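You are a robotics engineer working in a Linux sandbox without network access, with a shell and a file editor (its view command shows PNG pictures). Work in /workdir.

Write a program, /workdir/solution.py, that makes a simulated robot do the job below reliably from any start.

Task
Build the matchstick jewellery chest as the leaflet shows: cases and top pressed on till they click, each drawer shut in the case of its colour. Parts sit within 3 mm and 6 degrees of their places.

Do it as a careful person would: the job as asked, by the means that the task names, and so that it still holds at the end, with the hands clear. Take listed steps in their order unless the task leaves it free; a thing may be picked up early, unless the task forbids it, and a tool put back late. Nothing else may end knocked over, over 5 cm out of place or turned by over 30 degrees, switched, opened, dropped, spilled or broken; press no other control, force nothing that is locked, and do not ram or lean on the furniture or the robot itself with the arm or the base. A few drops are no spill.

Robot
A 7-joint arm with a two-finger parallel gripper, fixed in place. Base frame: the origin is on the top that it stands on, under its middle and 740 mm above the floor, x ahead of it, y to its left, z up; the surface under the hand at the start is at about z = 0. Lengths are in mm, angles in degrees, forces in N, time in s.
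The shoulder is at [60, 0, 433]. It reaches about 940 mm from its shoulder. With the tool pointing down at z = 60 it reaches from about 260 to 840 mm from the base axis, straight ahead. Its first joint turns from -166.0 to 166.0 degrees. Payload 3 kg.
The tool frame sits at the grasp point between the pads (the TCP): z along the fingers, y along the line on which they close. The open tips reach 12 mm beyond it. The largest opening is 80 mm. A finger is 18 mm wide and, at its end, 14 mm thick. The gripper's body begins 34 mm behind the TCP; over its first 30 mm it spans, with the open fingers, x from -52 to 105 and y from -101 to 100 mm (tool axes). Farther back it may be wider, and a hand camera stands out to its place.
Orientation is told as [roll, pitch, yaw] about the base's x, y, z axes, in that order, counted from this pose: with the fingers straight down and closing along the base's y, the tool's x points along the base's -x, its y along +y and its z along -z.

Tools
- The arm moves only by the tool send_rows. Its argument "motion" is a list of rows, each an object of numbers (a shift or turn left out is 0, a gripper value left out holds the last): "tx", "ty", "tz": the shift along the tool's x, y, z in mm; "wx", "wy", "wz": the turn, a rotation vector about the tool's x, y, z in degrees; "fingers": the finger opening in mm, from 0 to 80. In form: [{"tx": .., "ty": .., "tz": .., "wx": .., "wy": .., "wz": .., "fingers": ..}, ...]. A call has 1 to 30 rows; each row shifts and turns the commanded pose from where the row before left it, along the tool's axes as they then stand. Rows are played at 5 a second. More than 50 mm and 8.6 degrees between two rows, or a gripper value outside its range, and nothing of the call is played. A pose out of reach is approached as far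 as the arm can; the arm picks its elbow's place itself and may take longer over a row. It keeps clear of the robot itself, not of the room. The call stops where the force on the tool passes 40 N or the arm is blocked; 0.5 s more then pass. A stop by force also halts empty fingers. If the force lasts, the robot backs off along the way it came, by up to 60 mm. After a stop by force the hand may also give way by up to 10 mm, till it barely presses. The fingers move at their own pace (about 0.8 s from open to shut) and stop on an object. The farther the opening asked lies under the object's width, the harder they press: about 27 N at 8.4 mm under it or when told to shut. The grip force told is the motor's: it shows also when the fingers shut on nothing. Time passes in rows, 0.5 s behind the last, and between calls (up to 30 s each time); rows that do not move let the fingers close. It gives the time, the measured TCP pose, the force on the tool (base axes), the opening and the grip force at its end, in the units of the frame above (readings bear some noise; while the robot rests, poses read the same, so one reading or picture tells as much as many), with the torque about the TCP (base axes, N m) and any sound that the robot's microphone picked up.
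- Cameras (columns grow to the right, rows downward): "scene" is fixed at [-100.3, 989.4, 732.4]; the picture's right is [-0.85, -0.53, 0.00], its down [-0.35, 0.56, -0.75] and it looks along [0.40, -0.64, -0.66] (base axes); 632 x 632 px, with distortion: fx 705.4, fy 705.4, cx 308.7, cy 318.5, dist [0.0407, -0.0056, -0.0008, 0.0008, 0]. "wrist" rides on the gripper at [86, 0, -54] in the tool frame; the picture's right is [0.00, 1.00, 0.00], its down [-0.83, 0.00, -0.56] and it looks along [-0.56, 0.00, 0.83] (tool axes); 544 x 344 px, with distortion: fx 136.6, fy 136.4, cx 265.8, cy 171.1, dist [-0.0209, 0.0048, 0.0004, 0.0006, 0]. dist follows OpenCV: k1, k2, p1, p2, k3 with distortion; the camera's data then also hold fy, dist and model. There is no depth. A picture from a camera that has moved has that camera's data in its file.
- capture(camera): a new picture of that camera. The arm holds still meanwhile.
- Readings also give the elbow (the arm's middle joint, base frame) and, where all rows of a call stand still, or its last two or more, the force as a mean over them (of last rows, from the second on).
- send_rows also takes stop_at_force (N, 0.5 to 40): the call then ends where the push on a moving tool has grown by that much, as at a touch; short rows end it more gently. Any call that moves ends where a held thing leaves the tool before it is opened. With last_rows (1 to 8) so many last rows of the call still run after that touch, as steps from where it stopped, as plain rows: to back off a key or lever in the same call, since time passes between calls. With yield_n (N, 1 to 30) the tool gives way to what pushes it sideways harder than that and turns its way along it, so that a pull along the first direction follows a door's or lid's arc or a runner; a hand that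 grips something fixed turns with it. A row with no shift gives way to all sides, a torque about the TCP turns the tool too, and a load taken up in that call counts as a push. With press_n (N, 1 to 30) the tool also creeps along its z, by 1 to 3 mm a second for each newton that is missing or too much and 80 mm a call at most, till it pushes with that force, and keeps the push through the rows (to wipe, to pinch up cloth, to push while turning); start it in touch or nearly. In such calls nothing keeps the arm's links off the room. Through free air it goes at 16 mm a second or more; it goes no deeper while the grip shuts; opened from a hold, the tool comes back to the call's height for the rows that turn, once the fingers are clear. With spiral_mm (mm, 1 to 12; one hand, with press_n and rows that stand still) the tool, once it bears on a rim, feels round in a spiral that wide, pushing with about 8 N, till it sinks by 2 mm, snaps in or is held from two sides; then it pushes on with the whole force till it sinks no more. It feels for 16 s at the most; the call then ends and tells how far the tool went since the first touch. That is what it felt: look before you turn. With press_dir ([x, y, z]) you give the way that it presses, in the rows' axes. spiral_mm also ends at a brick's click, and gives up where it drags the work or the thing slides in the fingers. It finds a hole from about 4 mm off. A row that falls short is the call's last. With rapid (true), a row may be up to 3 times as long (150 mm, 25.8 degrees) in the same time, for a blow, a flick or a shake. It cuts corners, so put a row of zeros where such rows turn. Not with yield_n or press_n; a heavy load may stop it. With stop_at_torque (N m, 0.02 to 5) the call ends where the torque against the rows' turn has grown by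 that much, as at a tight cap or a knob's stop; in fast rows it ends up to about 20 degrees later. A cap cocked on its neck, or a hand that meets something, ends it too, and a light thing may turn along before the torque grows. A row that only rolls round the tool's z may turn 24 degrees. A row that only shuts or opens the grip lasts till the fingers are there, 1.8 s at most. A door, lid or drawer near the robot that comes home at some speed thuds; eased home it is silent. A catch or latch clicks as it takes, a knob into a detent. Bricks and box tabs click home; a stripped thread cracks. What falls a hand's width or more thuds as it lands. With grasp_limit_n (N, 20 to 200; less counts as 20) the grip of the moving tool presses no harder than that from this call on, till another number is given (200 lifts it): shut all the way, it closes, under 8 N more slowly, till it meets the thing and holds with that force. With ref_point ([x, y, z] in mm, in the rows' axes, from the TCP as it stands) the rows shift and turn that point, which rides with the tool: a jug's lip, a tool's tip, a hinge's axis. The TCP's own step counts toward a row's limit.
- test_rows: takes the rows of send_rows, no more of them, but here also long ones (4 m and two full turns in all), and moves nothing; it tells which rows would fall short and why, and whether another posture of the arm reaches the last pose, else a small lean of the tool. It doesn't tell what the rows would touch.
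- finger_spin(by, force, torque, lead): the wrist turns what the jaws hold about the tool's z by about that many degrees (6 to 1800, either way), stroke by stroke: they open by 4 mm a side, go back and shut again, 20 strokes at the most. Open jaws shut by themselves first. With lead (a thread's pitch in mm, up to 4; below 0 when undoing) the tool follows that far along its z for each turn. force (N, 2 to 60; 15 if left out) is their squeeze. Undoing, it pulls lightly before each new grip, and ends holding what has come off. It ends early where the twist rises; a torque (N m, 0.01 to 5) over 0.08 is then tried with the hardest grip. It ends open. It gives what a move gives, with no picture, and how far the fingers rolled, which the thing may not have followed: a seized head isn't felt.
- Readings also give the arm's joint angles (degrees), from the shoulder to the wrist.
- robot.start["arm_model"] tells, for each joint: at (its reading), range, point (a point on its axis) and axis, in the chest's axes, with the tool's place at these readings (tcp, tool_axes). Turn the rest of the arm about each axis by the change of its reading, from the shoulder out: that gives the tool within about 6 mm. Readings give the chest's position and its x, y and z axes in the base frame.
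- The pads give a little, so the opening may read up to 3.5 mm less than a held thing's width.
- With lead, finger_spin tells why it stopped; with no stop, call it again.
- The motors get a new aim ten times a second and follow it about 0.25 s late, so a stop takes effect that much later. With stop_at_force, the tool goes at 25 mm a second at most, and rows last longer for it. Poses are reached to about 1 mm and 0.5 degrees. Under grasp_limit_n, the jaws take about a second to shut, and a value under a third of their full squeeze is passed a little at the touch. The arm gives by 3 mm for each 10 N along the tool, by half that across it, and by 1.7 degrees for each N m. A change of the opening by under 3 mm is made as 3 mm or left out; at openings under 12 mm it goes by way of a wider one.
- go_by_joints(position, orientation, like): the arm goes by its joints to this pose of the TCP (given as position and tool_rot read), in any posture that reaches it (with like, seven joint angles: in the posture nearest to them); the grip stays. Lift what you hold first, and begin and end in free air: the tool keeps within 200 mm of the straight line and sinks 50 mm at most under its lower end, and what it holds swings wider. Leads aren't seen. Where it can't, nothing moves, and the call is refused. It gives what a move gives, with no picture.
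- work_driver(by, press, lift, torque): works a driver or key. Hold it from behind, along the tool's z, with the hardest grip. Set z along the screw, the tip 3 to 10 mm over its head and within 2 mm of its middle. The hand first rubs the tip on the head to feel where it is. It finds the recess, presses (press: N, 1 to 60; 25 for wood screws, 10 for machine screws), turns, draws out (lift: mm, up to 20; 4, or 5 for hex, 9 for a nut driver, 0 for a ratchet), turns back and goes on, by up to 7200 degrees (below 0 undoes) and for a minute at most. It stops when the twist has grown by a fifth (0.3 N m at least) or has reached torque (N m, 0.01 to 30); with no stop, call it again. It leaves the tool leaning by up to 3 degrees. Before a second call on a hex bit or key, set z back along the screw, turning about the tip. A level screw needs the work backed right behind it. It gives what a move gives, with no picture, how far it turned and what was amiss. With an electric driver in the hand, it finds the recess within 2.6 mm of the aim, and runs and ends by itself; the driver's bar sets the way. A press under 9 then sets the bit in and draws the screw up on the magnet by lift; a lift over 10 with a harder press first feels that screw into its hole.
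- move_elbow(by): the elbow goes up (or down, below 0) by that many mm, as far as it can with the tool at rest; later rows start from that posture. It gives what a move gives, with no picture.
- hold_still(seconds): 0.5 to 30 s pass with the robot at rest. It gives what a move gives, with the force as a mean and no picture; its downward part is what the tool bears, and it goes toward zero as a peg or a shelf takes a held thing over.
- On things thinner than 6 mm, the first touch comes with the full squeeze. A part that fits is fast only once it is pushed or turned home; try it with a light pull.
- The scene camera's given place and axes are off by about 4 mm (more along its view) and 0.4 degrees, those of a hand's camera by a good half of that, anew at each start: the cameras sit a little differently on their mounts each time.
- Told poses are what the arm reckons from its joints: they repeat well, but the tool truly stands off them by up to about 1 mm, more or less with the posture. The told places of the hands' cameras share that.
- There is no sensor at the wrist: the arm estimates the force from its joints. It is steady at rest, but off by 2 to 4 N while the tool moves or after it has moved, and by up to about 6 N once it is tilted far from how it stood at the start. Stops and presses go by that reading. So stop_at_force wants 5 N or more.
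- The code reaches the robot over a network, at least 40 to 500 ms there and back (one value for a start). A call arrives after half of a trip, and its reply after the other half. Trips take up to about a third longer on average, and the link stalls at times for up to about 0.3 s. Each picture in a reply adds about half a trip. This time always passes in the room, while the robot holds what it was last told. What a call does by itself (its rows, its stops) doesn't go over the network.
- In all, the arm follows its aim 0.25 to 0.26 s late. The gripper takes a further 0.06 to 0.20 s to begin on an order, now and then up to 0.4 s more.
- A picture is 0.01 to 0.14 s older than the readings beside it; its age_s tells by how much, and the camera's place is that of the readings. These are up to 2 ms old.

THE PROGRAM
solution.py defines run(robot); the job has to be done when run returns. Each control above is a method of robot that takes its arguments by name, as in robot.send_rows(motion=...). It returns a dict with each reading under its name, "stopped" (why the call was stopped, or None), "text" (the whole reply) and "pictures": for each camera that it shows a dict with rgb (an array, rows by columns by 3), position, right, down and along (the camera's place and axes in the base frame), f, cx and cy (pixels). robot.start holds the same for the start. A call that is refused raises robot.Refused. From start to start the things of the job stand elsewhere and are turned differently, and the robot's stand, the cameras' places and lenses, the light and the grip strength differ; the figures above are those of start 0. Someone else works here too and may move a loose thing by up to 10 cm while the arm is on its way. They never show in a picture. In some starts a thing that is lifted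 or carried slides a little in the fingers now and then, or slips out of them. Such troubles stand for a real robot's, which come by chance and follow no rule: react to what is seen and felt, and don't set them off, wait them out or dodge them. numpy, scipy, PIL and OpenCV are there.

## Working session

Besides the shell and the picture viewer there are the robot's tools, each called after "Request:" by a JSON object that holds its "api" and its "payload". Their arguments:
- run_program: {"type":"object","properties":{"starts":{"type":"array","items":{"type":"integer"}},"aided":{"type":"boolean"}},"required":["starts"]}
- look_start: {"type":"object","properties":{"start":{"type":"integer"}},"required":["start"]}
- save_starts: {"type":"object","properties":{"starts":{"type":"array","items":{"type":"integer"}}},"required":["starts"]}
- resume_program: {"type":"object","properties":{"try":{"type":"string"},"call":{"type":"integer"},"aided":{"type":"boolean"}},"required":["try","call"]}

Start 0 reads:
time_s: 0.0
position: [340.2, 435.5, 358.5]
tool_rot: [0.0, 0.0, 0.0]
ft_force: [0.0, 0.0, 0.0]
torque: [0.0, 0.0, 0.0]
opening: 79.9
gripper_force: 0.1
joint angles: [56.7, 0.0, 0.5, 130.0, 0.0, 50.0, 57.3]
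elbow: [104.8, 69.2, 748.9]
chest position: [0.1, -0.2, 433.2]
chest axes: [[1.0, 0.0, 0.0], [0.0, 1.0, 0.0], [0.0, 0.0, 1.0]]
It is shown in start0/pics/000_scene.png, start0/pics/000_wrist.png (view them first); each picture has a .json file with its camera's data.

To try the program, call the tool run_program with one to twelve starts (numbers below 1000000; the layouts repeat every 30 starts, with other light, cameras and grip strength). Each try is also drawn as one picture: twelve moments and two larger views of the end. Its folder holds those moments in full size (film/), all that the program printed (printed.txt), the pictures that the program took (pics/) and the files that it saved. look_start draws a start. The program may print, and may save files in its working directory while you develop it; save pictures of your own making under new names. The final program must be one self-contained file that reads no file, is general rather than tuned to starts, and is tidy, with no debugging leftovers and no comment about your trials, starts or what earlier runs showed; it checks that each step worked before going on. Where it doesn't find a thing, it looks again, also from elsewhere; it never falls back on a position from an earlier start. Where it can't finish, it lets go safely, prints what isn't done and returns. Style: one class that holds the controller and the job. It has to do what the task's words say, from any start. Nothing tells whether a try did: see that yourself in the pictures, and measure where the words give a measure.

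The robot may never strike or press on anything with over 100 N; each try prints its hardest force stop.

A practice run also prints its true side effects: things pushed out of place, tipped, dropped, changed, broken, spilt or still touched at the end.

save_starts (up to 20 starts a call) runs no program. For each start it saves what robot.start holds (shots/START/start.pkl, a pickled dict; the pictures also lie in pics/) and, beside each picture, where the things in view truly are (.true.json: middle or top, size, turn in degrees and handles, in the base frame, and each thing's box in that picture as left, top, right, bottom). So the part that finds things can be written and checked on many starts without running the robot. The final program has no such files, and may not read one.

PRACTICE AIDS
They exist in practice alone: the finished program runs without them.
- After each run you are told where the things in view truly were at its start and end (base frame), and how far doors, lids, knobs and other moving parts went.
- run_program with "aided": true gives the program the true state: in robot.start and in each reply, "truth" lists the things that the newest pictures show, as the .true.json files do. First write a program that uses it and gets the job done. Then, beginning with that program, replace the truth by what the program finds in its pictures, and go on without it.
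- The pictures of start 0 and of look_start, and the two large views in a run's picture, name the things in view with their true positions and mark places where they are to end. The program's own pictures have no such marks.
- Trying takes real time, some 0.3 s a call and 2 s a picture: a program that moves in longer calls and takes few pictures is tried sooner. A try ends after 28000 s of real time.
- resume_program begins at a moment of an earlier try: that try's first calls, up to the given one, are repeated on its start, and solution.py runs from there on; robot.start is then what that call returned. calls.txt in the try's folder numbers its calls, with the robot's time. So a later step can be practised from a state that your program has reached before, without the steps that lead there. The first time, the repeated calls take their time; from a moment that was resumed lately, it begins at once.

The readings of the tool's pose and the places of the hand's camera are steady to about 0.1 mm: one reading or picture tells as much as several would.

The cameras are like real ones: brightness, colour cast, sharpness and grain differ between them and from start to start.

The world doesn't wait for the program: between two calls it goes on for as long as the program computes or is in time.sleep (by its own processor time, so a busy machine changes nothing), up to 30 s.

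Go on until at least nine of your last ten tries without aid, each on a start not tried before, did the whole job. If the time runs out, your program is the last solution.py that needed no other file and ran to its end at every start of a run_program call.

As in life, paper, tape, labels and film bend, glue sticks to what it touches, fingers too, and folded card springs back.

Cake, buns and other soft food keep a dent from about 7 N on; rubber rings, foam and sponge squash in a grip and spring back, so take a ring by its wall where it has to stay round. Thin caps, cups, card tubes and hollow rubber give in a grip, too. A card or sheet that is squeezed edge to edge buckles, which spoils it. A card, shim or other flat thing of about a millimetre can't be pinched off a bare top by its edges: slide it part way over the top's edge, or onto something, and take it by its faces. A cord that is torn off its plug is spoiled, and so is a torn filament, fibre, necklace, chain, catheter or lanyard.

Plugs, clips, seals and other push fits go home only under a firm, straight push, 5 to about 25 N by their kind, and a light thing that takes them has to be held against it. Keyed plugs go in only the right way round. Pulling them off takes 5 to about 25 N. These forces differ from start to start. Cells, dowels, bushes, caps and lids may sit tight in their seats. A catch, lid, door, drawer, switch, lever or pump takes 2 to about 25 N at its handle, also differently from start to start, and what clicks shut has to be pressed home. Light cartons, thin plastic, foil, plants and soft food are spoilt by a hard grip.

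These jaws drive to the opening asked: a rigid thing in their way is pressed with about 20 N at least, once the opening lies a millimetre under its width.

```bash
cd /workdir; ls -laR . | head -50; cat start0/pics/*.json
```

```text
.:
total 16
drwxr-xr-x  4 agent agent 4096 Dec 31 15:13 .
drwxr-xr-x 22 root  root  4096 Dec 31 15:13 ..
drwxr-xr-x  2 agent agent 4096 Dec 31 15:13 pics
drwxr-xr-x  3 agent agent 4096 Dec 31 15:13 start0

./pics:
total 8
drwxr-xr-x 2 agent agent 4096 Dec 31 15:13 .
drwxr-xr-x 4 agent agent 4096 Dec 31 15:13 ..

./start0:
total 12
drwxr-xr-x 3 agent agent 4096 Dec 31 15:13 .
drwxr-xr-x 4 agent agent 4096 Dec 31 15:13 ..
drwxr-xr-x 2 agent agent 4096 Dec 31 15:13 pics

./start0/pics:
total 896
drwxr-xr-x 2 agent agent   4096 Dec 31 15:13 .
drwxr-xr-x 3 agent agent   4096 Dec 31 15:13 ..
-rw-r--r-- 1 agent agent    273 Jan  1  1970 000_scene.json
-rw-r--r-- 1 agent agent 611884 Jan  1  1970 000_scene.png
-rw-r--r-- 1 agent agent    270 Jan  1  1970 000_wrist.json
-rw-r--r-- 1 agent agent 284935 Jan  1  1970 000_wrist.png
{"position": [-100.3, 989.4, 732.4], "right": [-0.8498, -0.527, 0.0], "down": [-0.3466, 0.559, -0.7532], "along": [0.397, -0.6401, -0.6577], "f": 705.4, "cx": 308.7, "cy": 318.5, "fy": 705.4, "dist": [0.0407, -0.0056, -0.0008, 0.0008, 0], "model": "radial", "age_s": 0.052}{"position": [253.4, 435.1, 413.4], "right": [0.0004, 1.0, 0.0005], "down": [0.8259, -0.0007, 0.5638], "along": [0.5638, 0.0001, -0.8259], "f": 136.6, "cx": 265.8, "cy": 171.1, "fy": 136.4, "dist": [-0.0209, 0.0048, 0.0004, 0.0006, 0], "model": "radial", "age_s": 0.045}
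```

View /workdir/start0/pics/000_scene.png

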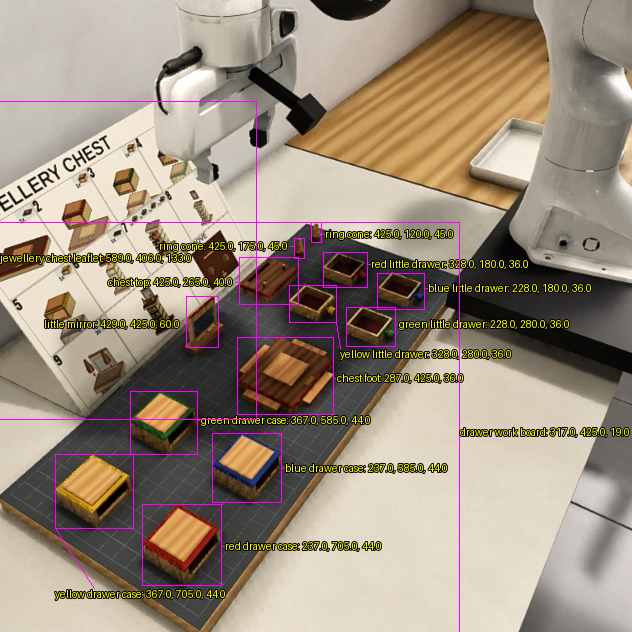

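View /workdir/start0/pics/000_wrist.png

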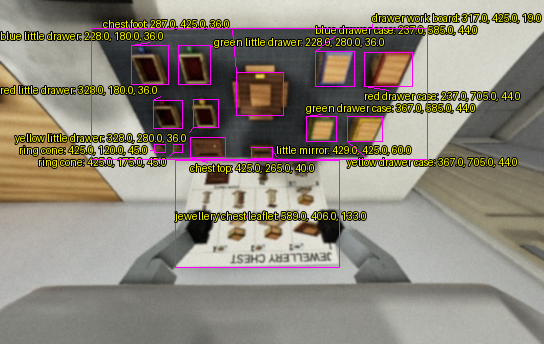

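Request:
{"api": "save_starts", "payload": {"starts": [0,1,2,3,4,5,6,7,8,9,10,11,12,13,14,15,16,17,18,19]}}

```text
shots/0: start.pkl, pics/000_scene.true.json, pics/000_wrist.true.json
shots/1: start.pkl, pics/000_scene.true.json, pics/000_wrist.true.json
shots/2: start.pkl, pics/000_scene.true.json, pics/000_wrist.true.json
shots/3: start.pkl, pics/000_scene.true.json, pics/000_wrist.true.json
shots/4: start.pkl, pics/000_scene.true.json, pics/000_wrist.true.json
shots/5: start.pkl, pics/000_scene.true.json, pics/000_wrist.true.json
shots/6: start.pkl, pics/000_scene.true.json, pics/000_wrist.true.json
shots/7: start.pkl, pics/000_scene.true.json, pics/000_wrist.true.json
shots/8: start.pkl, pics/000_scene.true.json, pics/000_wrist.true.json
shots/9: start.pkl, pics/000_scene.true.json, pics/000_wrist.true.json
shots/10: start.pkl, pics/000_scene.true.json, pics/000_wrist.true.json
shots/11: start.pkl, pics/000_scene.true.json, pics/000_wrist.true.json
shots/12: start.pkl, pics/000_scene.true.json, pics/000_wrist.true.json
shots/13: start.pkl, pics/000_scene.true.json, pics/000_wrist.true.json
shots/14: start.pkl, pics/000_scene.true.json, pics/000_wrist.true.json
shots/15: start.pkl, pics/000_scene.true.json, pics/000_wrist.true.json
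shots/16: start.pkl, pics/000_scene.true.json, pics/000_wrist.true.json
shots/17: start.pkl, pics/000_scene.true.json, pics/000_wrist.true.json
shots/18: start.pkl, pics/000_scene.true.json, pics/000_wrist.true.json
shots/19: start.pkl, pics/000_scene.true.json, pics/000_wrist.true.json
```

```bash
cd /workdir; ls -R . | head -60; nproc; free -g; python3 -c "import cv2, scipy, numpy, sys; print(cv2.__version__, scipy.__version__, numpy.__version__, sys.version)"; pip list 2>/dev/null
```

```text
.:
pics
shots
start0

./pics:

./shots:
0
1
10
11
12
13
14
15
16
17
18
19
2
3
4
5
6
7
8
9

./shots/0:
pics
start.pkl

./shots/0/pics:
000_scene.json
000_scene.png
000_scene.true.json
000_wrist.json
000_wrist.png
000_wrist.true.json

./shots/1:
pics
start.pkl

./shots/1/pics:
000_scene.json
000_scene.png
000_scene.true.json
000_wrist.json
000_wrist.png
000_wrist.true.json

./shots/10:
pics
start.pkl

./shots/10/pics:
000_scene.json
000_scene.png
2
               total        used        free      shared  buff/cache   available
Mem:               3           0           3           0           0           3
Swap:              0           0           0
4.12.0 1.16.1 2.3.5 3.13.15 (main, Aug  5 2026, 12:25:43) [GCC 15.3.0]
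```

```bash
cd /workdir; cat shots/0/pics/000_scene.true.json; echo; python3 -c "
import pickle
d=pickle.load(open('shots/0/start.pkl','rb'))
for k,v in d.items():
    if k=='pictures':
        for c,p in v.items():
            print(c,{a:(b if a!='rgb' else b.shape) for a,b in p.items()})
    else: print(k,':',v)
"
```

```text
{"time_s": 0.0, "things": [{"name": "red little drawer", "centre": [328.0, 180.0, 36.0], "size": [46.0, 66.0, 19.0], "yaw": -90.0, "tilt": 0, "foot_top_z": [27.0, 46.0], "box": [323, 252, 367, 287]}, {"name": "green little drawer", "centre": [228.0, 280.0, 36.0], "size": [46.0, 66.0, 19.0], "yaw": -90.0, "tilt": 0, "foot_top_z": [27.0, 46.0], "box": [346, 307, 395, 346]}, {"name": "blue little drawer", "centre": [228.0, 180.0, 36.0], "size": [46.0, 66.0, 19.0], "yaw": -90.0, "tilt": 0, "foot_top_z": [27.0, 46.0], "box": [377, 273, 424, 309]}, {"name": "yellow little drawer", "centre": [328.0, 280.0, 36.0], "size": [46.0, 66.0, 19.0], "yaw": -90.0, "tilt": 0, "foot_top_z": [27.0, 46.0], "box": [289, 285, 336, 322]}, {"name": "little mirror", "centre": [429.0, 425.0, 60.0], "size": [56.0, 6.0, 66.0], "yaw": -90.0, "tilt": 0, "foot_top_z": [27.0, 93.0], "box": [186, 296, 218, 347]}, {"name": "ring cone", "centre": [425.0, 175.0, 45.0], "size": [17.0, 17.0, 35.0], "yaw": -90.0, "tilt": 0, "foot_top_z": [27.0, 62.0], "box": [294, 238, 304, 258]}, {"name": "ring cone", "centre": [425.0, 120.0, 45.0], "size": [17.0, 17.0, 35.0], "yaw": -90.0, "tilt": 0, "foot_top_z": [27.0, 62.0], "box": [311, 222, 321, 242]}, {"name": "red drawer case", "centre": [237.0, 705.0, 44.0], "size": [58.0, 58.0, 34.0], "yaw": -90.0, "tilt": 0, "foot_top_z": [27.0, 61.0], "box": [142, 504, 221, 585]}, {"name": "green drawer case", "centre": [367.0, 585.0, 44.0], "size": [58.0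, 58.0, 34.0], "yaw": -90.0, "tilt": 0, "foot_top_z": [27.0, 61.0], "box": [130, 391, 197, 454]}, {"name": "blue drawer case", "centre": [237.0, 585.0, 44.0], "size": [58.0, 58.0, 34.0], "yaw": -90.0, "tilt": 0, "foot_top_z": [27.0, 61.0], "box": [212, 433, 281, 502]}, {"name": "yellow drawer case", "centre": [367.0, 705.0, 44.0], "size": [58.0, 58.0, 34.0], "yaw": -90.0, "tilt": 0, "foot_top_z": [27.0, 61.0], "box": [55, 454, 133, 528]}, {"name": "chest top", "centre": [425.0, 265.0, 40.0], "size": [84.0, 58.0, 25.0], "yaw": -90.0, "tilt": 0, "foot_top_z": [27.0, 52.0], "box": [239, 257, 298, 304]}, {"name": "chest foot", "centre": [287.0, 425.0, 36.0], "size": [104.0, 90.0, 18.0], "yaw": -90.0, "tilt": 0, "foot_top_z": [27.0, 45.0], "box": [237, 337, 333, 414]}, {"name": "drawer work board", "centre": [317.0, 425.0, 19.0], "size": [680.0, 300.0, 37.0], "yaw": -90.0, "tilt": 0, "foot_top_z": [0.0, 37.0], "box": [-4, 222, 459, 644]}, {"name": "jewellery chest leaflet", "centre": [589.0, 406.0, 133.0], "size": [420.0, 193.0, 265.0], "yaw": -88.0, "tilt": 0, "foot_top_z": [0.0, 265.0], "box": [-18, 101, 256, 419]}]}
stopped : None
text : time_s: 0.0
position: [340.2, 435.5, 358.5]
tool_rot: [0.0, 0.0, 0.0]
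ft_force: [0.0, 0.0, 0.0]
torque: [0.0, 0.0, 0.0]
opening: 79.9
gripper_force: 0.1
joint angles: [56.7, 0.0, 0.5, 130.0, 0.0, 50.0, 57.3]
elbow: [104.8, 69.2, 748.9]
chest position: [0.1, -0.2, 433.2]
chest axes: [[1.0, 0.0, 0.0], [0.0, 1.0, 0.0], [0.0, 0.0, 1.0]]
time_s : 0.0
position : [340.2, 435.5, 358.5]
tool_rot : [0.0, 0.0, 0.0]
ft_force : [0.0, 0.0, 0.0]
torque : [0.0, 0.0, 0.0]
opening : 79.9
gripper_force : 0.1
joint angles : [56.7, 0.0, 0.5, 130.0, 0.0, 50.0, 57.3]
elbow : [104.8, 69.2, 748.9]
chest position : [0.1, -0.2, 433.2]
chest axes : [[1.0, 0.0, 0.0], [0.0, 1.0, 0.0], [0.0, 0.0, 1.0]]
scene {'position': array([-100.3,  989.4,  732.4]), 'right': array([-0.8498, -0.527 ,  0.    ]), 'down': array([-0.3466,  0.559 , -0.7532]), 'along': array([ 0.397 , -0.6401, -0.6577]), 'f': 705.4, 'cx': 308.7, 'cy': 318.5, 'fy': 705.4, 'dist': array([ 0.0407, -0.0056, -0.0008,  0.0008,  0.    ]), 'model': 'radial', 'age_s': 0.052, 'rgb': (632, 632, 3)}
wrist {'position': array([253.4, 435.1, 413.4]), 'right': array([4.e-04, 1.e+00, 5.e-04]), 'down': array([ 8.259e-01, -7.000e-04,  5.638e-01]), 'along': array([ 5.638e-01,  1.000e-04, -8.259e-01]), 'f': 136.6, 'cx': 265.8, 'cy': 171.1, 'fy': 136.4, 'dist': array([-0.0209,  0.0048,  0.0004,  0.0006,  0.    ]), 'model': 'radial', 'age_s': 0.045, 'rgb': (344, 544, 3)}
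arm_model : {'at': [56.72, 0.01, 0.52, 129.98, -0.03, 49.96, 57.27], 'range': [[-164.0, 164.0], [-99.0, 99.0], [-164.0, 164.0], [6.0, 174.0], [-164.0, 164.0], [-33.0, 179.0], [-209.0, 119.0]], 'point': [[60.0, 0.0, 0.0], [60.0, 0.0, 0.0], [60.0, 0.0, 316.0], [104.7, 69.4, 316.0], [292.6, 361.4, 132.4], [292.6, 361.4, 132.4], [340.2, 435.5, 25.5]], 'axis': [[0.0, 0.0, 1.0], [-0.836, 0.5488, 0.0], [0.0001, 0.0001, 1.0], [-0.8409, 0.5411, 0.0], [0.4146, 0.6443, -0.6427], [-0.8411, 0.5408, -0.0004], [0.0008, 0.0005, -1.0]], 'slides': [False, False, False, False, False, False, False], 'tcp': [340.3, 435.5, -74.5], 'tool_axes': [[-1.0, 0.0001, -0.0008], [0.0001, 1.0, 0.0005], [0.0008, 0.0005, -1.0]]}
```

View /workdir/shots/0/pics/000_scene.png

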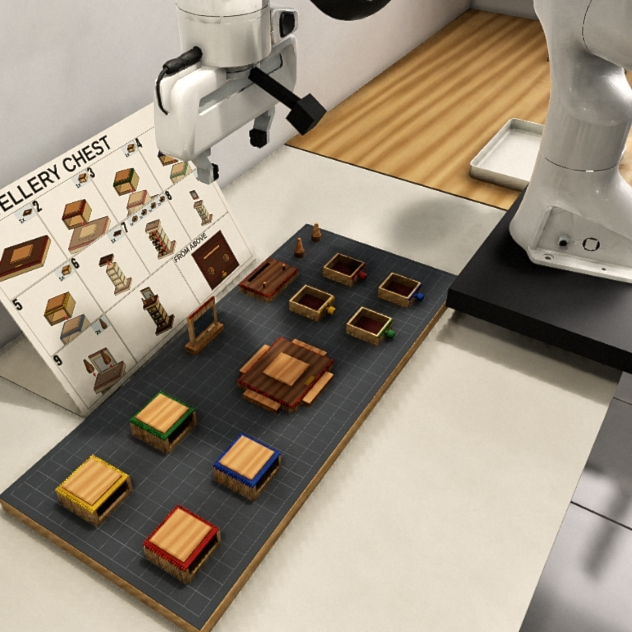

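```bash
cd /workdir; mkdir -p tmp; python3 -c "
from PIL import Image
for k in range(0,20,4):
    im=Image.new('RGB',(1264,1264))
    for j in range(4):
        a=Image.open(f'shots/{k+j}/pics/000_scene.png'); print(k+j,a.size, Image.open(f'shots/{k+j}/pics/000_wrist.png').size)
        im.paste(a,((j%2)*632,(j//2)*632))
    im.save(f'tmp/m{k}.png')
"
python3 -c "
import json,pickle
for s in range(20):
    d=json.load(open(f'shots/{s}/pics/000_scene.true.json'))
    st=pickle.load(open(f'shots/{s}/start.pkl','rb'))
    print('start',s,st['position'],st['tool_rot'],st['joint angles'],st['chest position'], st['pictures']['scene']['position'],st['pictures']['wrist']['f'])
    if s<6:
      for t in d['things']: print('   ',t['name'],t['centre'],t['size'],t['yaw'],t['foot_top_z'])
"
```

```text
0 (632, 632) (544, 344)
1 (632, 632) (544, 344)
2 (632, 632) (544, 344)
3 (632, 632) (544, 344)
4 (632, 632) (544, 344)
5 (632, 632) (544, 344)
6 (632, 632) (544, 344)
7 (632, 632) (544, 344)
8 (632, 632) (544, 344)
9 (632, 632) (544, 344)
10 (632, 632) (544, 344)
11 (632, 632) (544, 344)
12 (632, 632) (544, 344)
13 (632, 632) (544, 344)
14 (632, 632) (544, 344)
15 (632, 632) (544, 344)
16 (632, 632) (544, 344)
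17 (632, 632) (544, 344)
18 (632, 632) (544, 344)
19 (632, 632) (544, 344)
start 0 [340.2, 435.5, 358.5] [0.0, 0.0, 0.0] [56.7, 0.0, 0.5, 130.0, 0.0, 50.0, 57.3] [0.1, -0.2, 433.2] [-100.3  989.4  732.4] 136.6
    red little drawer [328.0, 180.0, 36.0] [46.0, 66.0, 19.0] -90.0 [27.0, 46.0]
    green little drawer [228.0, 280.0, 36.0] [46.0, 66.0, 19.0] -90.0 [27.0, 46.0]
    blue little drawer [228.0, 180.0, 36.0] [46.0, 66.0, 19.0] -90.0 [27.0, 46.0]
    yellow little drawer [328.0, 280.0, 36.0] [46.0, 66.0, 19.0] -90.0 [27.0, 46.0]
    little mirror [429.0, 425.0, 60.0] [56.0, 6.0, 66.0] -90.0 [27.0, 93.0]
    ring cone [425.0, 175.0, 45.0] [17.0, 17.0, 35.0] -90.0 [27.0, 62.0]
    ring cone [425.0, 120.0, 45.0] [17.0, 17.0, 35.0] -90.0 [27.0, 62.0]
    red drawer case [237.0, 705.0, 44.0] [58.0, 58.0, 34.0] -90.0 [27.0, 61.0]
    green drawer case [367.0, 585.0, 44.0] [58.0, 58.0, 34.0] -90.0 [27.0, 61.0]
    blue drawer case [237.0, 585.0, 44.0] [58.0, 58.0, 34.0] -90.0 [27.0, 61.0]
    yellow drawer case [367.0, 705.0, 44.0] [58.0, 58.0, 34.0] -90.0 [27.0, 61.0]
    chest top [425.0, 265.0, 40.0] [84.0, 58.0, 25.0] -90.0 [27.0, 52.0]
    chest foot [287.0, 425.0, 36.0] [104.0, 90.0, 18.0] -90.0 [27.0, 45.0]
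    drawer work board [317.0, 425.0, 19.0] [680.0, 300.0, 37.0] -90.0 [0.0, 37.0]
    jewellery chest leaflet [589.0, 406.0, 133.0] [420.0, 193.0, 265.0] -88.0 [0.0, 265.0]
start 1 [493.4, -46.2, 271.5] [0.0, 0.1, 0.0] [35.4, -3.8, -42.0, 149.2, -4.5, 33.7, -2.9] [-0.0, -0.0, 432.9] [597.8 784.  805.8] 136.6
    red little drawer [359.0, -34.0, 36.0] [46.0, 66.0, 19.0] -135.0 [27.0, 46.0]
    green little drawer [360.0, 107.0, 36.0] [46.0, 66.0, 19.0] -135.0 [27.0, 46.0]
    blue little drawer [289.0, 36.0, 36.0] [46.0, 66.0, 19.0] -135.0 [27.0, 46.0]
    yellow little drawer [430.0, 36.0, 36.0] [46.0, 66.0, 19.0] -135.0 [27.0, 46.0]
    little mirror [604.0, 68.0, 60.0] [56.0, 6.0, 66.0] -135.0 [27.0, 93.0]
    ring cone [424.0, -106.0, 45.0] [17.0, 17.0, 35.0] -135.0 [27.0, 62.0]
    ring cone [385.0, -145.0, 45.0] [17.0, 17.0, 35.0] -135.0 [27.0, 62.0]
    red drawer case [666.0, 401.0, 44.0] [58.0, 58.0, 34.0] -135.0 [27.0, 61.0]
    green drawer case [673.0, 225.0, 44.0] [58.0, 58.0, 34.0] -135.0 [27.0, 61.0]
    blue drawer case [581.0, 317.0, 44.0] [58.0, 58.0, 34.0] -135.0 [27.0, 61.0]
    yellow drawer case [758.0, 310.0, 44.0] [58.0, 58.0, 34.0] -135.0 [27.0, 61.0]
    chest top [488.0, -43.0, 40.0] [84.0, 58.0, 25.0] -135.0 [27.0, 52.0]
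    jewellery chest leaflet [747.0, -15.0, 133.0] [420.0, 193.0, 265.0] -137.0 [0.0, 265.0]
    chest foot [503.0, 168.0, 36.0] [104.0, 90.0, 18.0] -135.0 [27.0, 45.0]
    drawer work board [525.0, 147.0, 19.0] [680.0, 300.0, 37.0] -135.0 [0.0, 37.0]
start 2 [339.6, 381.7, 265.6] [0.0, 0.0, 0.0] [53.9, 3.4, -0.1, 142.4, 0.0, 34.3, 53.8] [-0.1, -0.0, 433.2] [-152.8  920.1  812.7] 136.6
    red little drawer [328.0, 230.0, 36.0] [46.0, 66.0, 19.0] -90.0 [27.0, 46.0]
    green little drawer [228.0, 330.0, 36.0] [46.0, 66.0, 19.0] -90.0 [27.0, 46.0]
    blue little drawer [228.0, 230.0, 36.0] [46.0, 66.0, 19.0] -90.0 [27.0, 46.0]
    yellow little drawer [328.0, 330.0, 36.0] [46.0, 66.0, 19.0] -90.0 [27.0, 46.0]
    little mirror [429.0, 475.0, 60.0] [56.0, 6.0, 66.0] -90.0 [27.0, 93.0]
    ring cone [425.0, 225.0, 45.0] [17.0, 17.0, 35.0] -90.0 [27.0, 62.0]
    ring cone [425.0, 170.0, 45.0] [17.0, 17.0, 35.0] -90.0 [27.0, 62.0]
    red drawer case [237.0, 755.0, 44.0] [58.0, 58.0, 34.0] -90.0 [27.0, 61.0]
    green drawer case [367.0, 635.0, 44.0] [58.0, 58.0, 34.0] -90.0 [27.0, 61.0]
    blue drawer case [237.0, 635.0, 44.0] [58.0, 58.0, 34.0] -90.0 [27.0, 61.0]
    yellow drawer case [367.0, 755.0, 44.0] [58.0, 58.0, 34.0] -90.0 [27.0, 61.0]
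    chest top [425.0, 315.0, 40.0] [84.0, 58.0, 25.0] -90.0 [27.0, 52.0]
    chest foot [287.0, 475.0, 36.0] [104.0, 90.0, 18.0] -90.0 [27.0, 45.0]
    drawer work board [317.0, 475.0, 19.0] [680.0, 300.0, 37.0] -90.0 [0.0, 37.0]
    jewellery chest leaflet [587.0, 475.0, 133.0] [420.0, 193.0, 265.0] -90.0 [0.0, 265.0]
start 3 [182.0, 358.0, 300.4] [-0.1, 0.1, -0.1] [69.7, -16.6, 1.5, 158.6, 0.8, 38.1, 70.6] [-0.1, 0.0, 433.1] [-328.  1608.1 1113.5] 136.6
    red little drawer [328.0, 180.0, 36.0] [46.0, 66.0, 19.0] -90.0 [27.0, 46.0]
    green little drawer [228.0, 280.0, 36.0] [46.0, 66.0, 19.0] -90.0 [27.0, 46.0]
    blue little drawer [228.0, 180.0, 36.0] [46.0, 66.0, 19.0] -90.0 [27.0, 46.0]
    yellow little drawer [328.0, 280.0, 36.0] [46.0, 66.0, 19.0] -90.0 [27.0, 46.0]
    little mirror [429.0, 425.0, 60.0] [56.0, 6.0, 66.0] -90.0 [27.0, 93.0]
    ring cone [425.0, 175.0, 45.0] [17.0, 17.0, 35.0] -90.0 [27.0, 62.0]
    ring cone [425.0, 120.0, 45.0] [17.0, 17.0, 35.0] -90.0 [27.0, 62.0]
    red drawer case [237.0, 705.0, 44.0] [58.0, 58.0, 34.0] -90.0 [27.0, 61.0]
    green drawer case [367.0, 585.0, 44.0] [58.0, 58.0, 34.0] -90.0 [27.0, 61.0]
    blue drawer case [237.0, 585.0, 44.0] [58.0, 58.0, 34.0] -90.0 [27.0, 61.0]
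    yellow drawer case [367.0, 705.0, 44.0] [58.0, 58.0, 34.0] -90.0 [27.0, 61.0]
    chest top [425.0, 265.0, 40.0] [84.0, 58.0, 25.0] -90.0 [27.0, 52.0]
    chest foot [287.0, 425.0, 36.0] [104.0, 90.0, 18.0] -90.0 [27.0, 45.0]
    drawer work board [317.0, 425.0, 19.0] [680.0, 300.0, 37.0] -90.0 [0.0, 37.0]
start 4 [119.4, 497.9, 325.3] [0.0, 0.0, 0.1] [83.1, 0.5, 0.1, 135.0, 0.0, 44.6, 83.1] [0.0, 0.0, 433.2] [-296.3  935.1  614.4] 136.6
    red little drawer [328.0, 180.0, 36.0] [46.0, 66.0, 19.0] -90.0 [27.0, 46.0]
    green little drawer [228.0, 280.0, 36.0] [46.0, 66.0, 19.0] -90.0 [27.0, 46.0]
    blue little drawer [228.0, 180.0, 36.0] [46.0, 66.0, 19.0] -90.0 [27.0, 46.0]
    yellow little drawer [328.0, 280.0, 36.0] [46.0, 66.0, 19.0] -90.0 [27.0, 46.0]
    little mirror [429.0, 425.0, 60.0] [56.0, 6.0, 66.0] -90.0 [27.0, 93.0]
    ring cone [425.0, 175.0, 45.0] [17.0, 17.0, 35.0] -90.0 [27.0, 62.0]
    ring cone [425.0, 120.0, 45.0] [17.0, 17.0, 35.0] -90.0 [27.0, 62.0]
    red drawer case [237.0, 705.0, 44.0] [58.0, 58.0, 34.0] -90.0 [27.0, 61.0]
    green drawer case [367.0, 585.0, 44.0] [58.0, 58.0, 34.0] -90.0 [27.0, 61.0]
    blue drawer case [237.0, 585.0, 44.0] [58.0, 58.0, 34.0] -90.0 [27.0, 61.0]
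    yellow drawer case [367.0, 705.0, 44.0] [58.0, 58.0, 34.0] -90.0 [27.0, 61.0]
    chest top [425.0, 265.0, 40.0] [84.0, 58.0, 25.0] -90.0 [27.0, 52.0]
    chest foot [287.0, 425.0, 36.0] [104.0, 90.0, 18.0] -90.0 [27.0, 45.0]
    drawer work board [317.0, 425.0, 19.0] [680.0, 300.0, 37.0] -90.0 [0.0, 37.0]
start 5 [422.5, 367.4, 337.7] [0.0, 0.1, -0.1] [44.9, 1.6, 0.5, 131.4, 0.1, 47.0, 45.4] [-0.0, -0.0, 433.0] [-206.  1245.6  946.6] 136.6
    red little drawer [328.0, 180.0, 36.0] [46.0, 66.0, 19.0] -90.0 [27.0, 46.0]
    green little drawer [228.0, 280.0, 36.0] [46.0, 66.0, 19.0] -90.0 [27.0, 46.0]
    blue little drawer [228.0, 180.0, 36.0] [46.0, 66.0, 19.0] -90.0 [27.0, 46.0]
    yellow little drawer [328.0, 280.0, 36.0] [46.0, 66.0, 19.0] -90.0 [27.0, 46.0]
    little mirror [429.0, 425.0, 60.0] [56.0, 6.0, 66.0] -90.0 [27.0, 93.0]
    ring cone [425.0, 175.0, 45.0] [17.0, 17.0, 35.0] -90.0 [27.0, 62.0]
    ring cone [425.0, 120.0, 45.0] [17.0, 17.0, 35.0] -90.0 [27.0, 62.0]
    red drawer case [237.0, 705.0, 44.0] [58.0, 58.0, 34.0] -90.0 [27.0, 61.0]
    green drawer case [367.0, 585.0, 44.0] [58.0, 58.0, 34.0] -90.0 [27.0, 61.0]
    blue drawer case [237.0, 585.0, 44.0] [58.0, 58.0, 34.0] -90.0 [27.0, 61.0]
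    yellow drawer case [367.0, 705.0, 44.0] [58.0, 58.0, 34.0] -90.0 [27.0, 61.0]
    chest top [425.0, 265.0, 40.0] [84.0, 58.0, 25.0] -90.0 [27.0, 52.0]
    jewellery chest leaflet [592.0, 414.0, 133.0] [420.0, 193.0, 265.0] -88.0 [0.0, 265.0]
    chest foot [287.0, 425.0, 36.0] [104.0, 90.0, 18.0] -90.0 [27.0, 45.0]
    drawer work board [317.0, 425.0, 19.0] [680.0, 300.0, 37.0] -90.0 [0.0, 37.0]
start 6 [12.7, 389.2, 374.5] [0.2, 0.1, 0.1] [61.6, -27.9, 35.1, 151.0, 19.5, 53.9, 81.6] [-0.0, 0.0, 433.2] [ -48.7 1425.9  789.1] 136.6
start 7 [472.9, -99.1, 335.8] [0.0, 0.0, 0.0] [5.9, -13.8, -19.7, 148.6, -6.6, 44.6, -8.5] [0.1, -0.0, 432.9] [576.4 723.7 863.1] 136.6
start 8 [177.4, 380.4, 273.2] [0.0, 0.0, -0.1] [71.4, -9.0, 1.5, 156.1, 0.5, 32.8, 72.5] [0.1, -0.1, 433.0] [  30.9 1076.1  704.9] 136.6
start 9 [337.4, -272.1, 287.4] [0.0, 0.0, 0.0] [-44.6, -12.8, 0.1, 157.3, 0.1, 35.4, -44.5] [0.1, -0.1, 433.0] [995.3  35.9 847.6] 136.6
start 10 [247.0, 417.5, 285.0] [0.0, 0.0, 0.0] [63.8, -1.5, 2.0, 144.9, 0.1, 36.7, 65.9] [0.1, -0.1, 433.0] [-134.3 1138.4  512.9] 136.6
start 11 [195.4, 411.1, 352.1] [0.1, -0.1, 0.2] [70.2, -13.5, 1.6, 146.3, 0.4, 47.0, 71.3] [0.1, -0.2, 433.1] [-311.9 1448.9 1294.8] 136.6
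start 12 [322.0, 408.0, 279.7] [0.0, 0.0, -0.1] [56.2, 3.2, 1.1, 139.8, -0.1, 37.0, 57.4] [0.1, 0.1, 433.3] [-198.5  995.3 1162.8] 136.6
start 13 [441.2, 219.1, 345.4] [0.1, 0.0, 0.0] [27.9, -11.6, 1.9, 145.5, 0.6, 46.0, 29.4] [0.0, -0.0, 433.1] [-118.5 1107.2 1120.6] 136.6
start 14 [23.0, 473.2, 344.2] [0.0, 0.0, 0.0] [52.0, -7.6, 42.4, 139.0, 6.9, 46.8, 89.3] [-0.2, -0.1, 432.9] [ 11.2 850.9 901.1] 136.6
start 15 [512.8, 98.0, 300.8] [0.0, 0.0, 0.0] [11.3, -2.6, 0.9, 143.3, 0.1, 39.3, 12.1] [0.2, 0.1, 433.2] [ -70.4 1241.2  957. ] 136.6
start 16 [268.0, 459.2, 327.0] [0.0, 0.0, 0.1] [64.6, 0.8, 1.0, 134.3, 0.0, 44.9, 65.5] [0.1, -0.1, 432.9] [-188.9  988.6  663.8] 136.6
start 17 [485.0, 9.8, 348.6] [0.0, 0.0, 0.0] [1.3, -14.3, 0.0, 147.7, 0.0, 46.6, 1.3] [-0.0, 0.0, 433.0] [-32.1 985.5 816.7] 136.6
start 18 [103.1, 469.1, 369.0] [0.0, 0.0, 0.1] [73.4, -8.7, 11.2, 138.2, 2.2, 50.4, 83.0] [-0.0, 0.1, 433.0] [  35.3 1145.5  674.8] 136.6
start 19 [508.9, 232.6, 304.9] [0.0, 0.0, 0.1] [26.3, 3.3, 1.1, 135.0, -0.1, 41.7, 27.4] [0.1, 0.1, 433.0] [  10.9 1076.6  681.4] 136.6
```

View /workdir/tmp/m0.png

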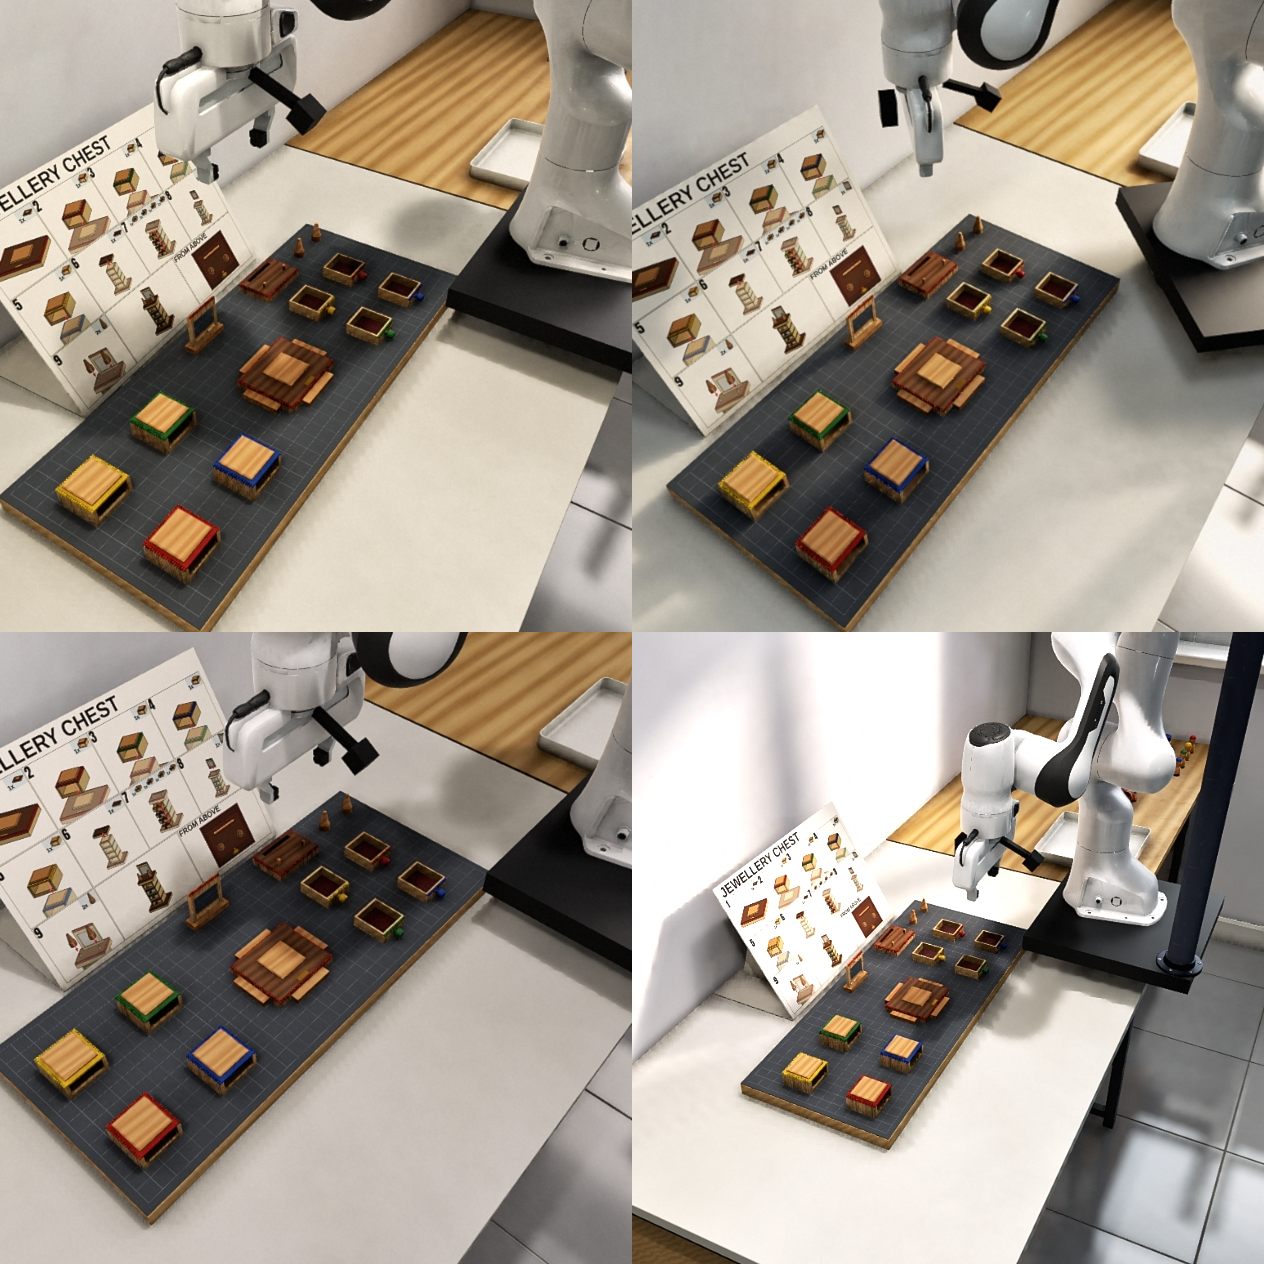

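View /workdir/tmp/m4.png

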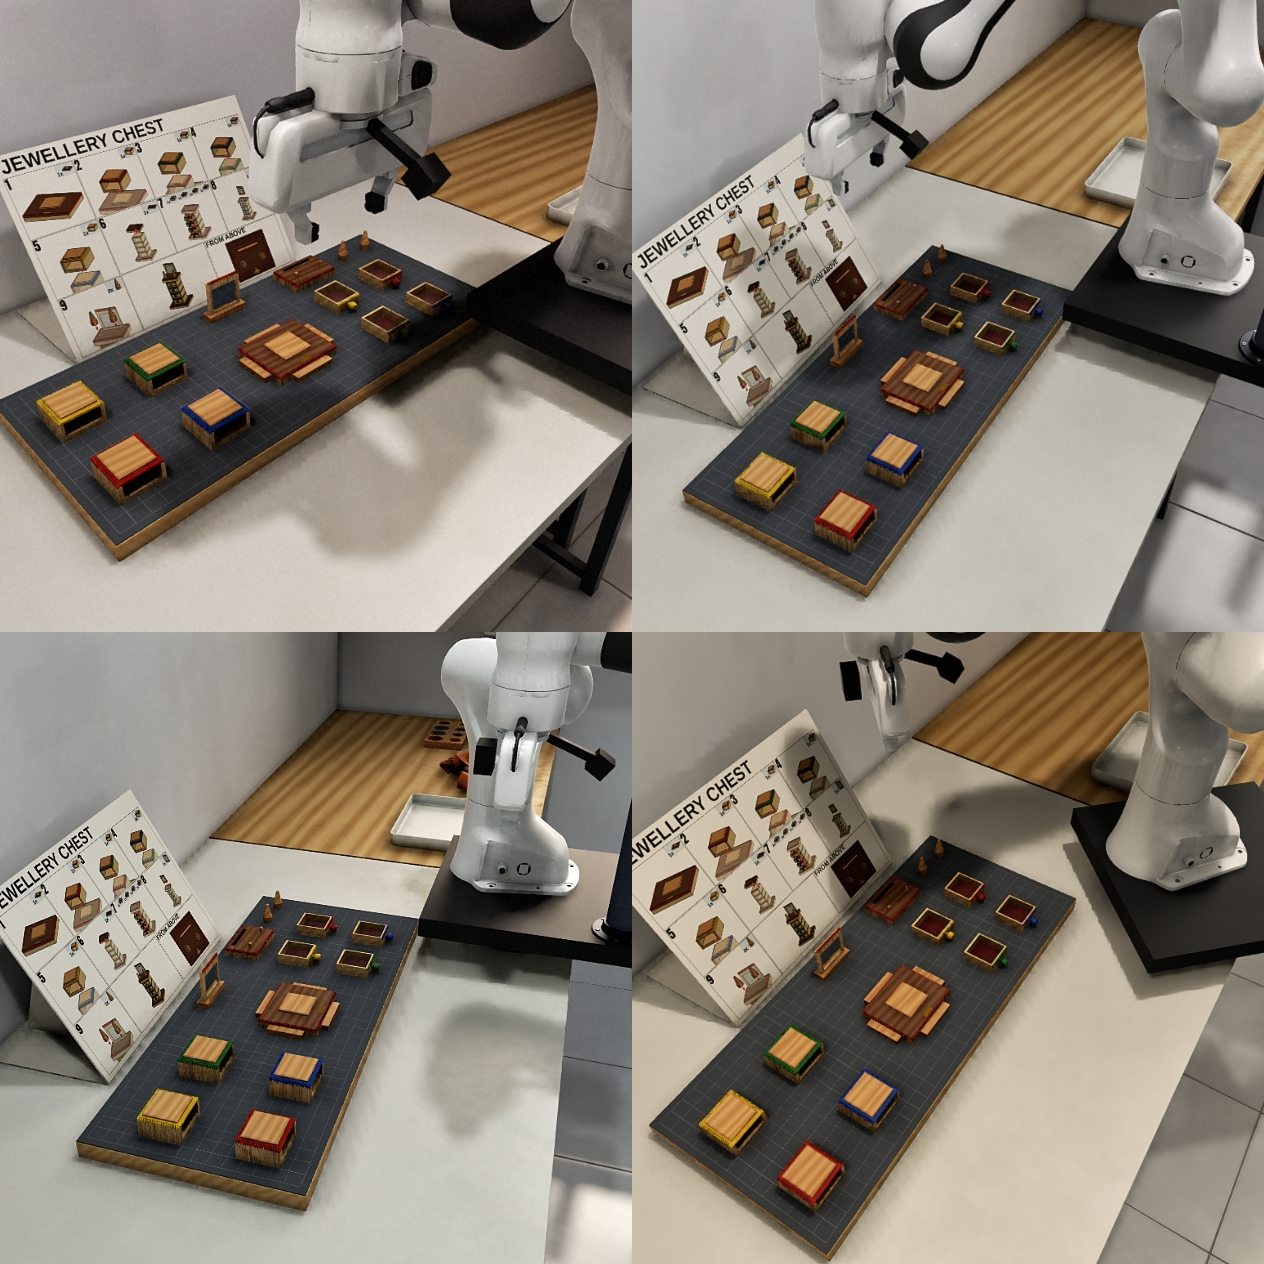

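Request:
{"api": "save_starts", "payload": {"starts": [20,21,22,23,24,25,26,27,28,29]}}

```text
shots/20: start.pkl, pics/000_scene.true.json, pics/000_wrist.true.json
shots/21: start.pkl, pics/000_scene.true.json, pics/000_wrist.true.json
shots/22: start.pkl, pics/000_scene.true.json, pics/000_wrist.true.json
shots/23: start.pkl, pics/000_scene.true.json, pics/000_wrist.true.json
shots/24: start.pkl, pics/000_scene.true.json, pics/000_wrist.true.json
shots/25: start.pkl, pics/000_scene.true.json, pics/000_wrist.true.json
shots/26: start.pkl, pics/000_scene.true.json, pics/000_wrist.true.json
shots/27: start.pkl, pics/000_scene.true.json, pics/000_wrist.true.json
shots/28: start.pkl, pics/000_scene.true.json, pics/000_wrist.true.json
shots/29: start.pkl, pics/000_scene.true.json, pics/000_wrist.true.json
```

```bash
cd /workdir; python3 -c "
import json,pickle,numpy as np
for s in range(30):
    d=json.load(open(f'shots/{s}/pics/000_scene.true.json'))['things']
    w=json.load(open(f'shots/{s}/pics/000_wrist.true.json'))['things']
    st=pickle.load(open(f'shots/{s}/start.pkl','rb'))
    al={(t['name'],tuple(t['centre'])):t for t in d+w}
    f=[t for t in al.values() if t['name']=='chest foot'][0]
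    a=np.radians(f['yaw']+90); R=np.array([[np.cos(a),np.sin(a)],[-np.sin(a),np.cos(a)]])
    out=[]
    for k in sorted(al):
        t=al[k]; p=R@(np.array(t['centre'][:2])-f['centre'][:2])
        out.append('%s:%d,%d,%d'%(''.join(x[0] for x in t['name'].split()),round(p[0]),round(p[1]),t['yaw']-f['yaw']))
    print(s,f['centre'],f['yaw'],np.round(st['position']),' '.join(out))
"
python3 -c "
from PIL import Image
a=Image.open('shots/4/pics/000_scene.png').crop((0,90,310,370)).resize((1240,1120),Image.LANCZOS); a.save('tmp/leaf.png')
"
```

```text
0 [287.0, 425.0, 36.0] -90.0 [340. 436. 358.] bdc:-50,160,0 bld:-59,-245,0 cf:0,0,0 ct:138,-160,0 dwb:30,0,0 gdc:80,160,0 gld:-59,-145,0 jcl:302,-19,2 lm:142,0,0 rdc:-50,280,0 rld:41,-245,0 rc:138,-305,0 rc:138,-250,0 ydc:80,280,0 yld:41,-145,0
1 [503.0, 168.0, 36.0] -135.0 [493. -46. 272.] bdc:-50,161,0 bld:-58,-245,0 cf:0,0,0 ct:139,-160,0 dwb:30,1,0 gdc:80,161,0 gld:-58,-144,0 jcl:302,43,-2 lm:142,1,0 rdc:-49,280,0 rld:41,-245,0 rc:138,-305,0 rc:138,-250,0 ydc:80,281,0 yld:42,-145,0
2 [287.0, 475.0, 36.0] -90.0 [340. 382. 266.] bdc:-50,160,0 bld:-59,-245,0 cf:0,0,0 ct:138,-160,0 dwb:30,0,0 gdc:80,160,0 gld:-59,-145,0 jcl:300,0,0 lm:142,0,0 rdc:-50,280,0 rld:41,-245,0 rc:138,-305,0 rc:138,-250,0 ydc:80,280,0 yld:41,-145,0
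3 [287.0, 425.0, 36.0] -90.0 [182. 358. 300.] bdc:-50,160,0 bld:-59,-245,0 cf:0,0,0 ct:138,-160,0 dwb:30,0,0 gdc:80,160,0 gld:-59,-145,0 lm:142,0,0 rdc:-50,280,0 rld:41,-245,0 rc:138,-305,0 rc:138,-250,0 ydc:80,280,0 yld:41,-145,0
4 [287.0, 425.0, 36.0] -90.0 [119. 498. 325.] bdc:-50,160,0 bld:-59,-245,0 cf:0,0,0 ct:138,-160,0 dwb:30,0,0 gdc:80,160,0 gld:-59,-145,0 lm:142,0,0 rdc:-50,280,0 rld:41,-245,0 rc:138,-305,0 rc:138,-250,0 ydc:80,280,0 yld:41,-145,0
5 [287.0, 425.0, 36.0] -90.0 [422. 367. 338.] bdc:-50,160,0 bld:-59,-245,0 cf:0,0,0 ct:138,-160,0 dwb:30,0,0 gdc:80,160,0 gld:-59,-145,0 jcl:305,-11,2 lm:142,0,0 rdc:-50,280,0 rld:41,-245,0 rc:138,-305,0 rc:138,-250,0 ydc:80,280,0 yld:41,-145,0
6 [287.0, 425.0, 36.0] -90.0 [ 13. 389. 374.] bdc:-50,160,0 bld:-59,-245,0 cf:0,0,0 ct:138,-160,0 gdc:80,160,0 gld:-59,-145,0 lm:142,0,0 rdc:-50,280,0 rld:41,-245,0 rc:138,-305,0 rc:138,-250,0 ydc:80,280,0 yld:41,-145,0
7 [503.0, 168.0, 36.0] -135.0 [473. -99. 336.] bdc:-50,161,0 bld:-58,-245,0 cf:0,0,0 ct:139,-160,0 dwb:30,1,0 gdc:80,161,0 gld:-58,-144,0 jcl:302,-49,2 lm:142,1,0 rdc:-49,280,0 rld:41,-245,0 rc:138,-305,0 rc:138,-250,0 ydc:80,281,0 yld:42,-145,0
8 [287.0, 425.0, 36.0] -90.0 [177. 380. 273.] bdc:-50,160,0 bld:-59,-245,0 cf:0,0,0 ct:138,-160,0 dwb:30,0,0 gdc:80,160,0 gld:-59,-145,0 jcl:302,7,0 lm:142,0,0 rdc:-50,280,0 rld:41,-245,0 rc:138,-305,0 rc:138,-250,0 ydc:80,280,0 yld:41,-145,0
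9 [475.0, -187.0, 36.0] 180.0 [ 337. -272.  287.] bdc:-50,160,0 bld:-59,-245,0 cf:0,0,0 ct:138,-160,0 dwb:30,0,0 gdc:80,160,0 gld:-59,-145,0 jcl:310,40,-360 lm:142,0,0 rdc:-50,280,0 rld:41,-245,0 rc:138,-305,0 rc:138,-250,0 ydc:80,280,0 yld:41,-145,0
10 [237.0, 425.0, 36.0] -90.0 [247. 418. 285.] bdc:-50,160,0 bld:-59,-245,0 cf:0,0,0 ct:138,-160,0 dwb:30,0,0 gdc:80,160,0 gld:-59,-145,0 jcl:308,-87,-1 lm:142,0,0 rdc:-50,280,0 rld:41,-245,0 rc:138,-305,0 rc:138,-250,0 ydc:80,280,0 yld:41,-145,0
11 [287.0, 425.0, 36.0] -90.0 [195. 411. 352.] bdc:-50,160,0 bld:-59,-245,0 cf:0,0,0 ct:138,-160,0 dwb:30,0,0 gdc:80,160,0 gld:-59,-145,0 lm:142,0,0 rdc:-50,280,0 rld:41,-245,0 rc:138,-305,0 rc:138,-250,0 ydc:80,280,0 yld:41,-145,0
12 [287.0, 425.0, 36.0] -90.0 [322. 408. 280.] bdc:-50,160,0 bld:-59,-245,0 cf:0,0,0 ct:138,-160,0 dwb:30,0,0 gdc:80,160,0 gld:-59,-145,0 jcl:304,25,0 lm:142,0,0 rdc:-50,280,0 rld:41,-245,0 rc:138,-305,0 rc:138,-250,0 ydc:80,280,0 yld:41,-145,0
13 [287.0, 425.0, 36.0] -90.0 [441. 219. 345.] bdc:-50,160,0 bld:-59,-245,0 cf:0,0,0 ct:138,-160,0 dwb:30,0,0 gdc:80,160,0 gld:-59,-145,0 jcl:302,7,2 lm:142,0,0 rdc:-50,280,0 rld:41,-245,0 rc:138,-305,0 rc:138,-250,0 ydc:80,280,0 yld:41,-145,0
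14 [287.0, 425.0, 36.0] -90.0 [ 23. 473. 344.] bdc:-50,160,0 bld:-59,-245,0 cf:0,0,0 ct:138,-160,0 dwb:30,0,0 gdc:80,160,0 gld:-59,-145,0 lm:142,0,0 rdc:-50,280,0 rld:41,-245,0 rc:138,-305,0 rc:138,-250,0 ydc:80,280,0 yld:41,-145,0
15 [287.0, 375.0, 36.0] -90.0 [513.  98. 301.] bdc:-50,160,0 bld:-59,-245,0 cf:0,0,0 ct:138,-160,0 dwb:30,0,0 gdc:80,160,0 gld:-59,-145,0 jcl:295,28,0 lm:142,0,0 rdc:-50,280,0 rld:41,-245,0 rc:138,-305,0 rc:138,-250,0 ydc:80,280,0 yld:41,-145,0
16 [287.0, 425.0, 36.0] -90.0 [268. 459. 327.] bdc:-50,160,0 bld:-59,-245,0 cf:0,0,0 ct:138,-160,0 dwb:30,0,0 gdc:80,160,0 gld:-59,-145,0 jcl:305,-59,-1 lm:142,0,0 rdc:-50,280,0 rld:41,-245,0 rc:138,-305,0 rc:138,-250,0 ydc:80,280,0 yld:41,-145,0Traceback (most recent call last):
  File "<string>", line 8, in <module>
    f=[t for t in al.values() if t['name']=='chest foot'][0]
      ~~~~~~~~~~~~~~~~~~~~~~~~~~~~~~~~~~~~~~~~~~~~~~~~~~~^^^
IndexError: list index out of range
```

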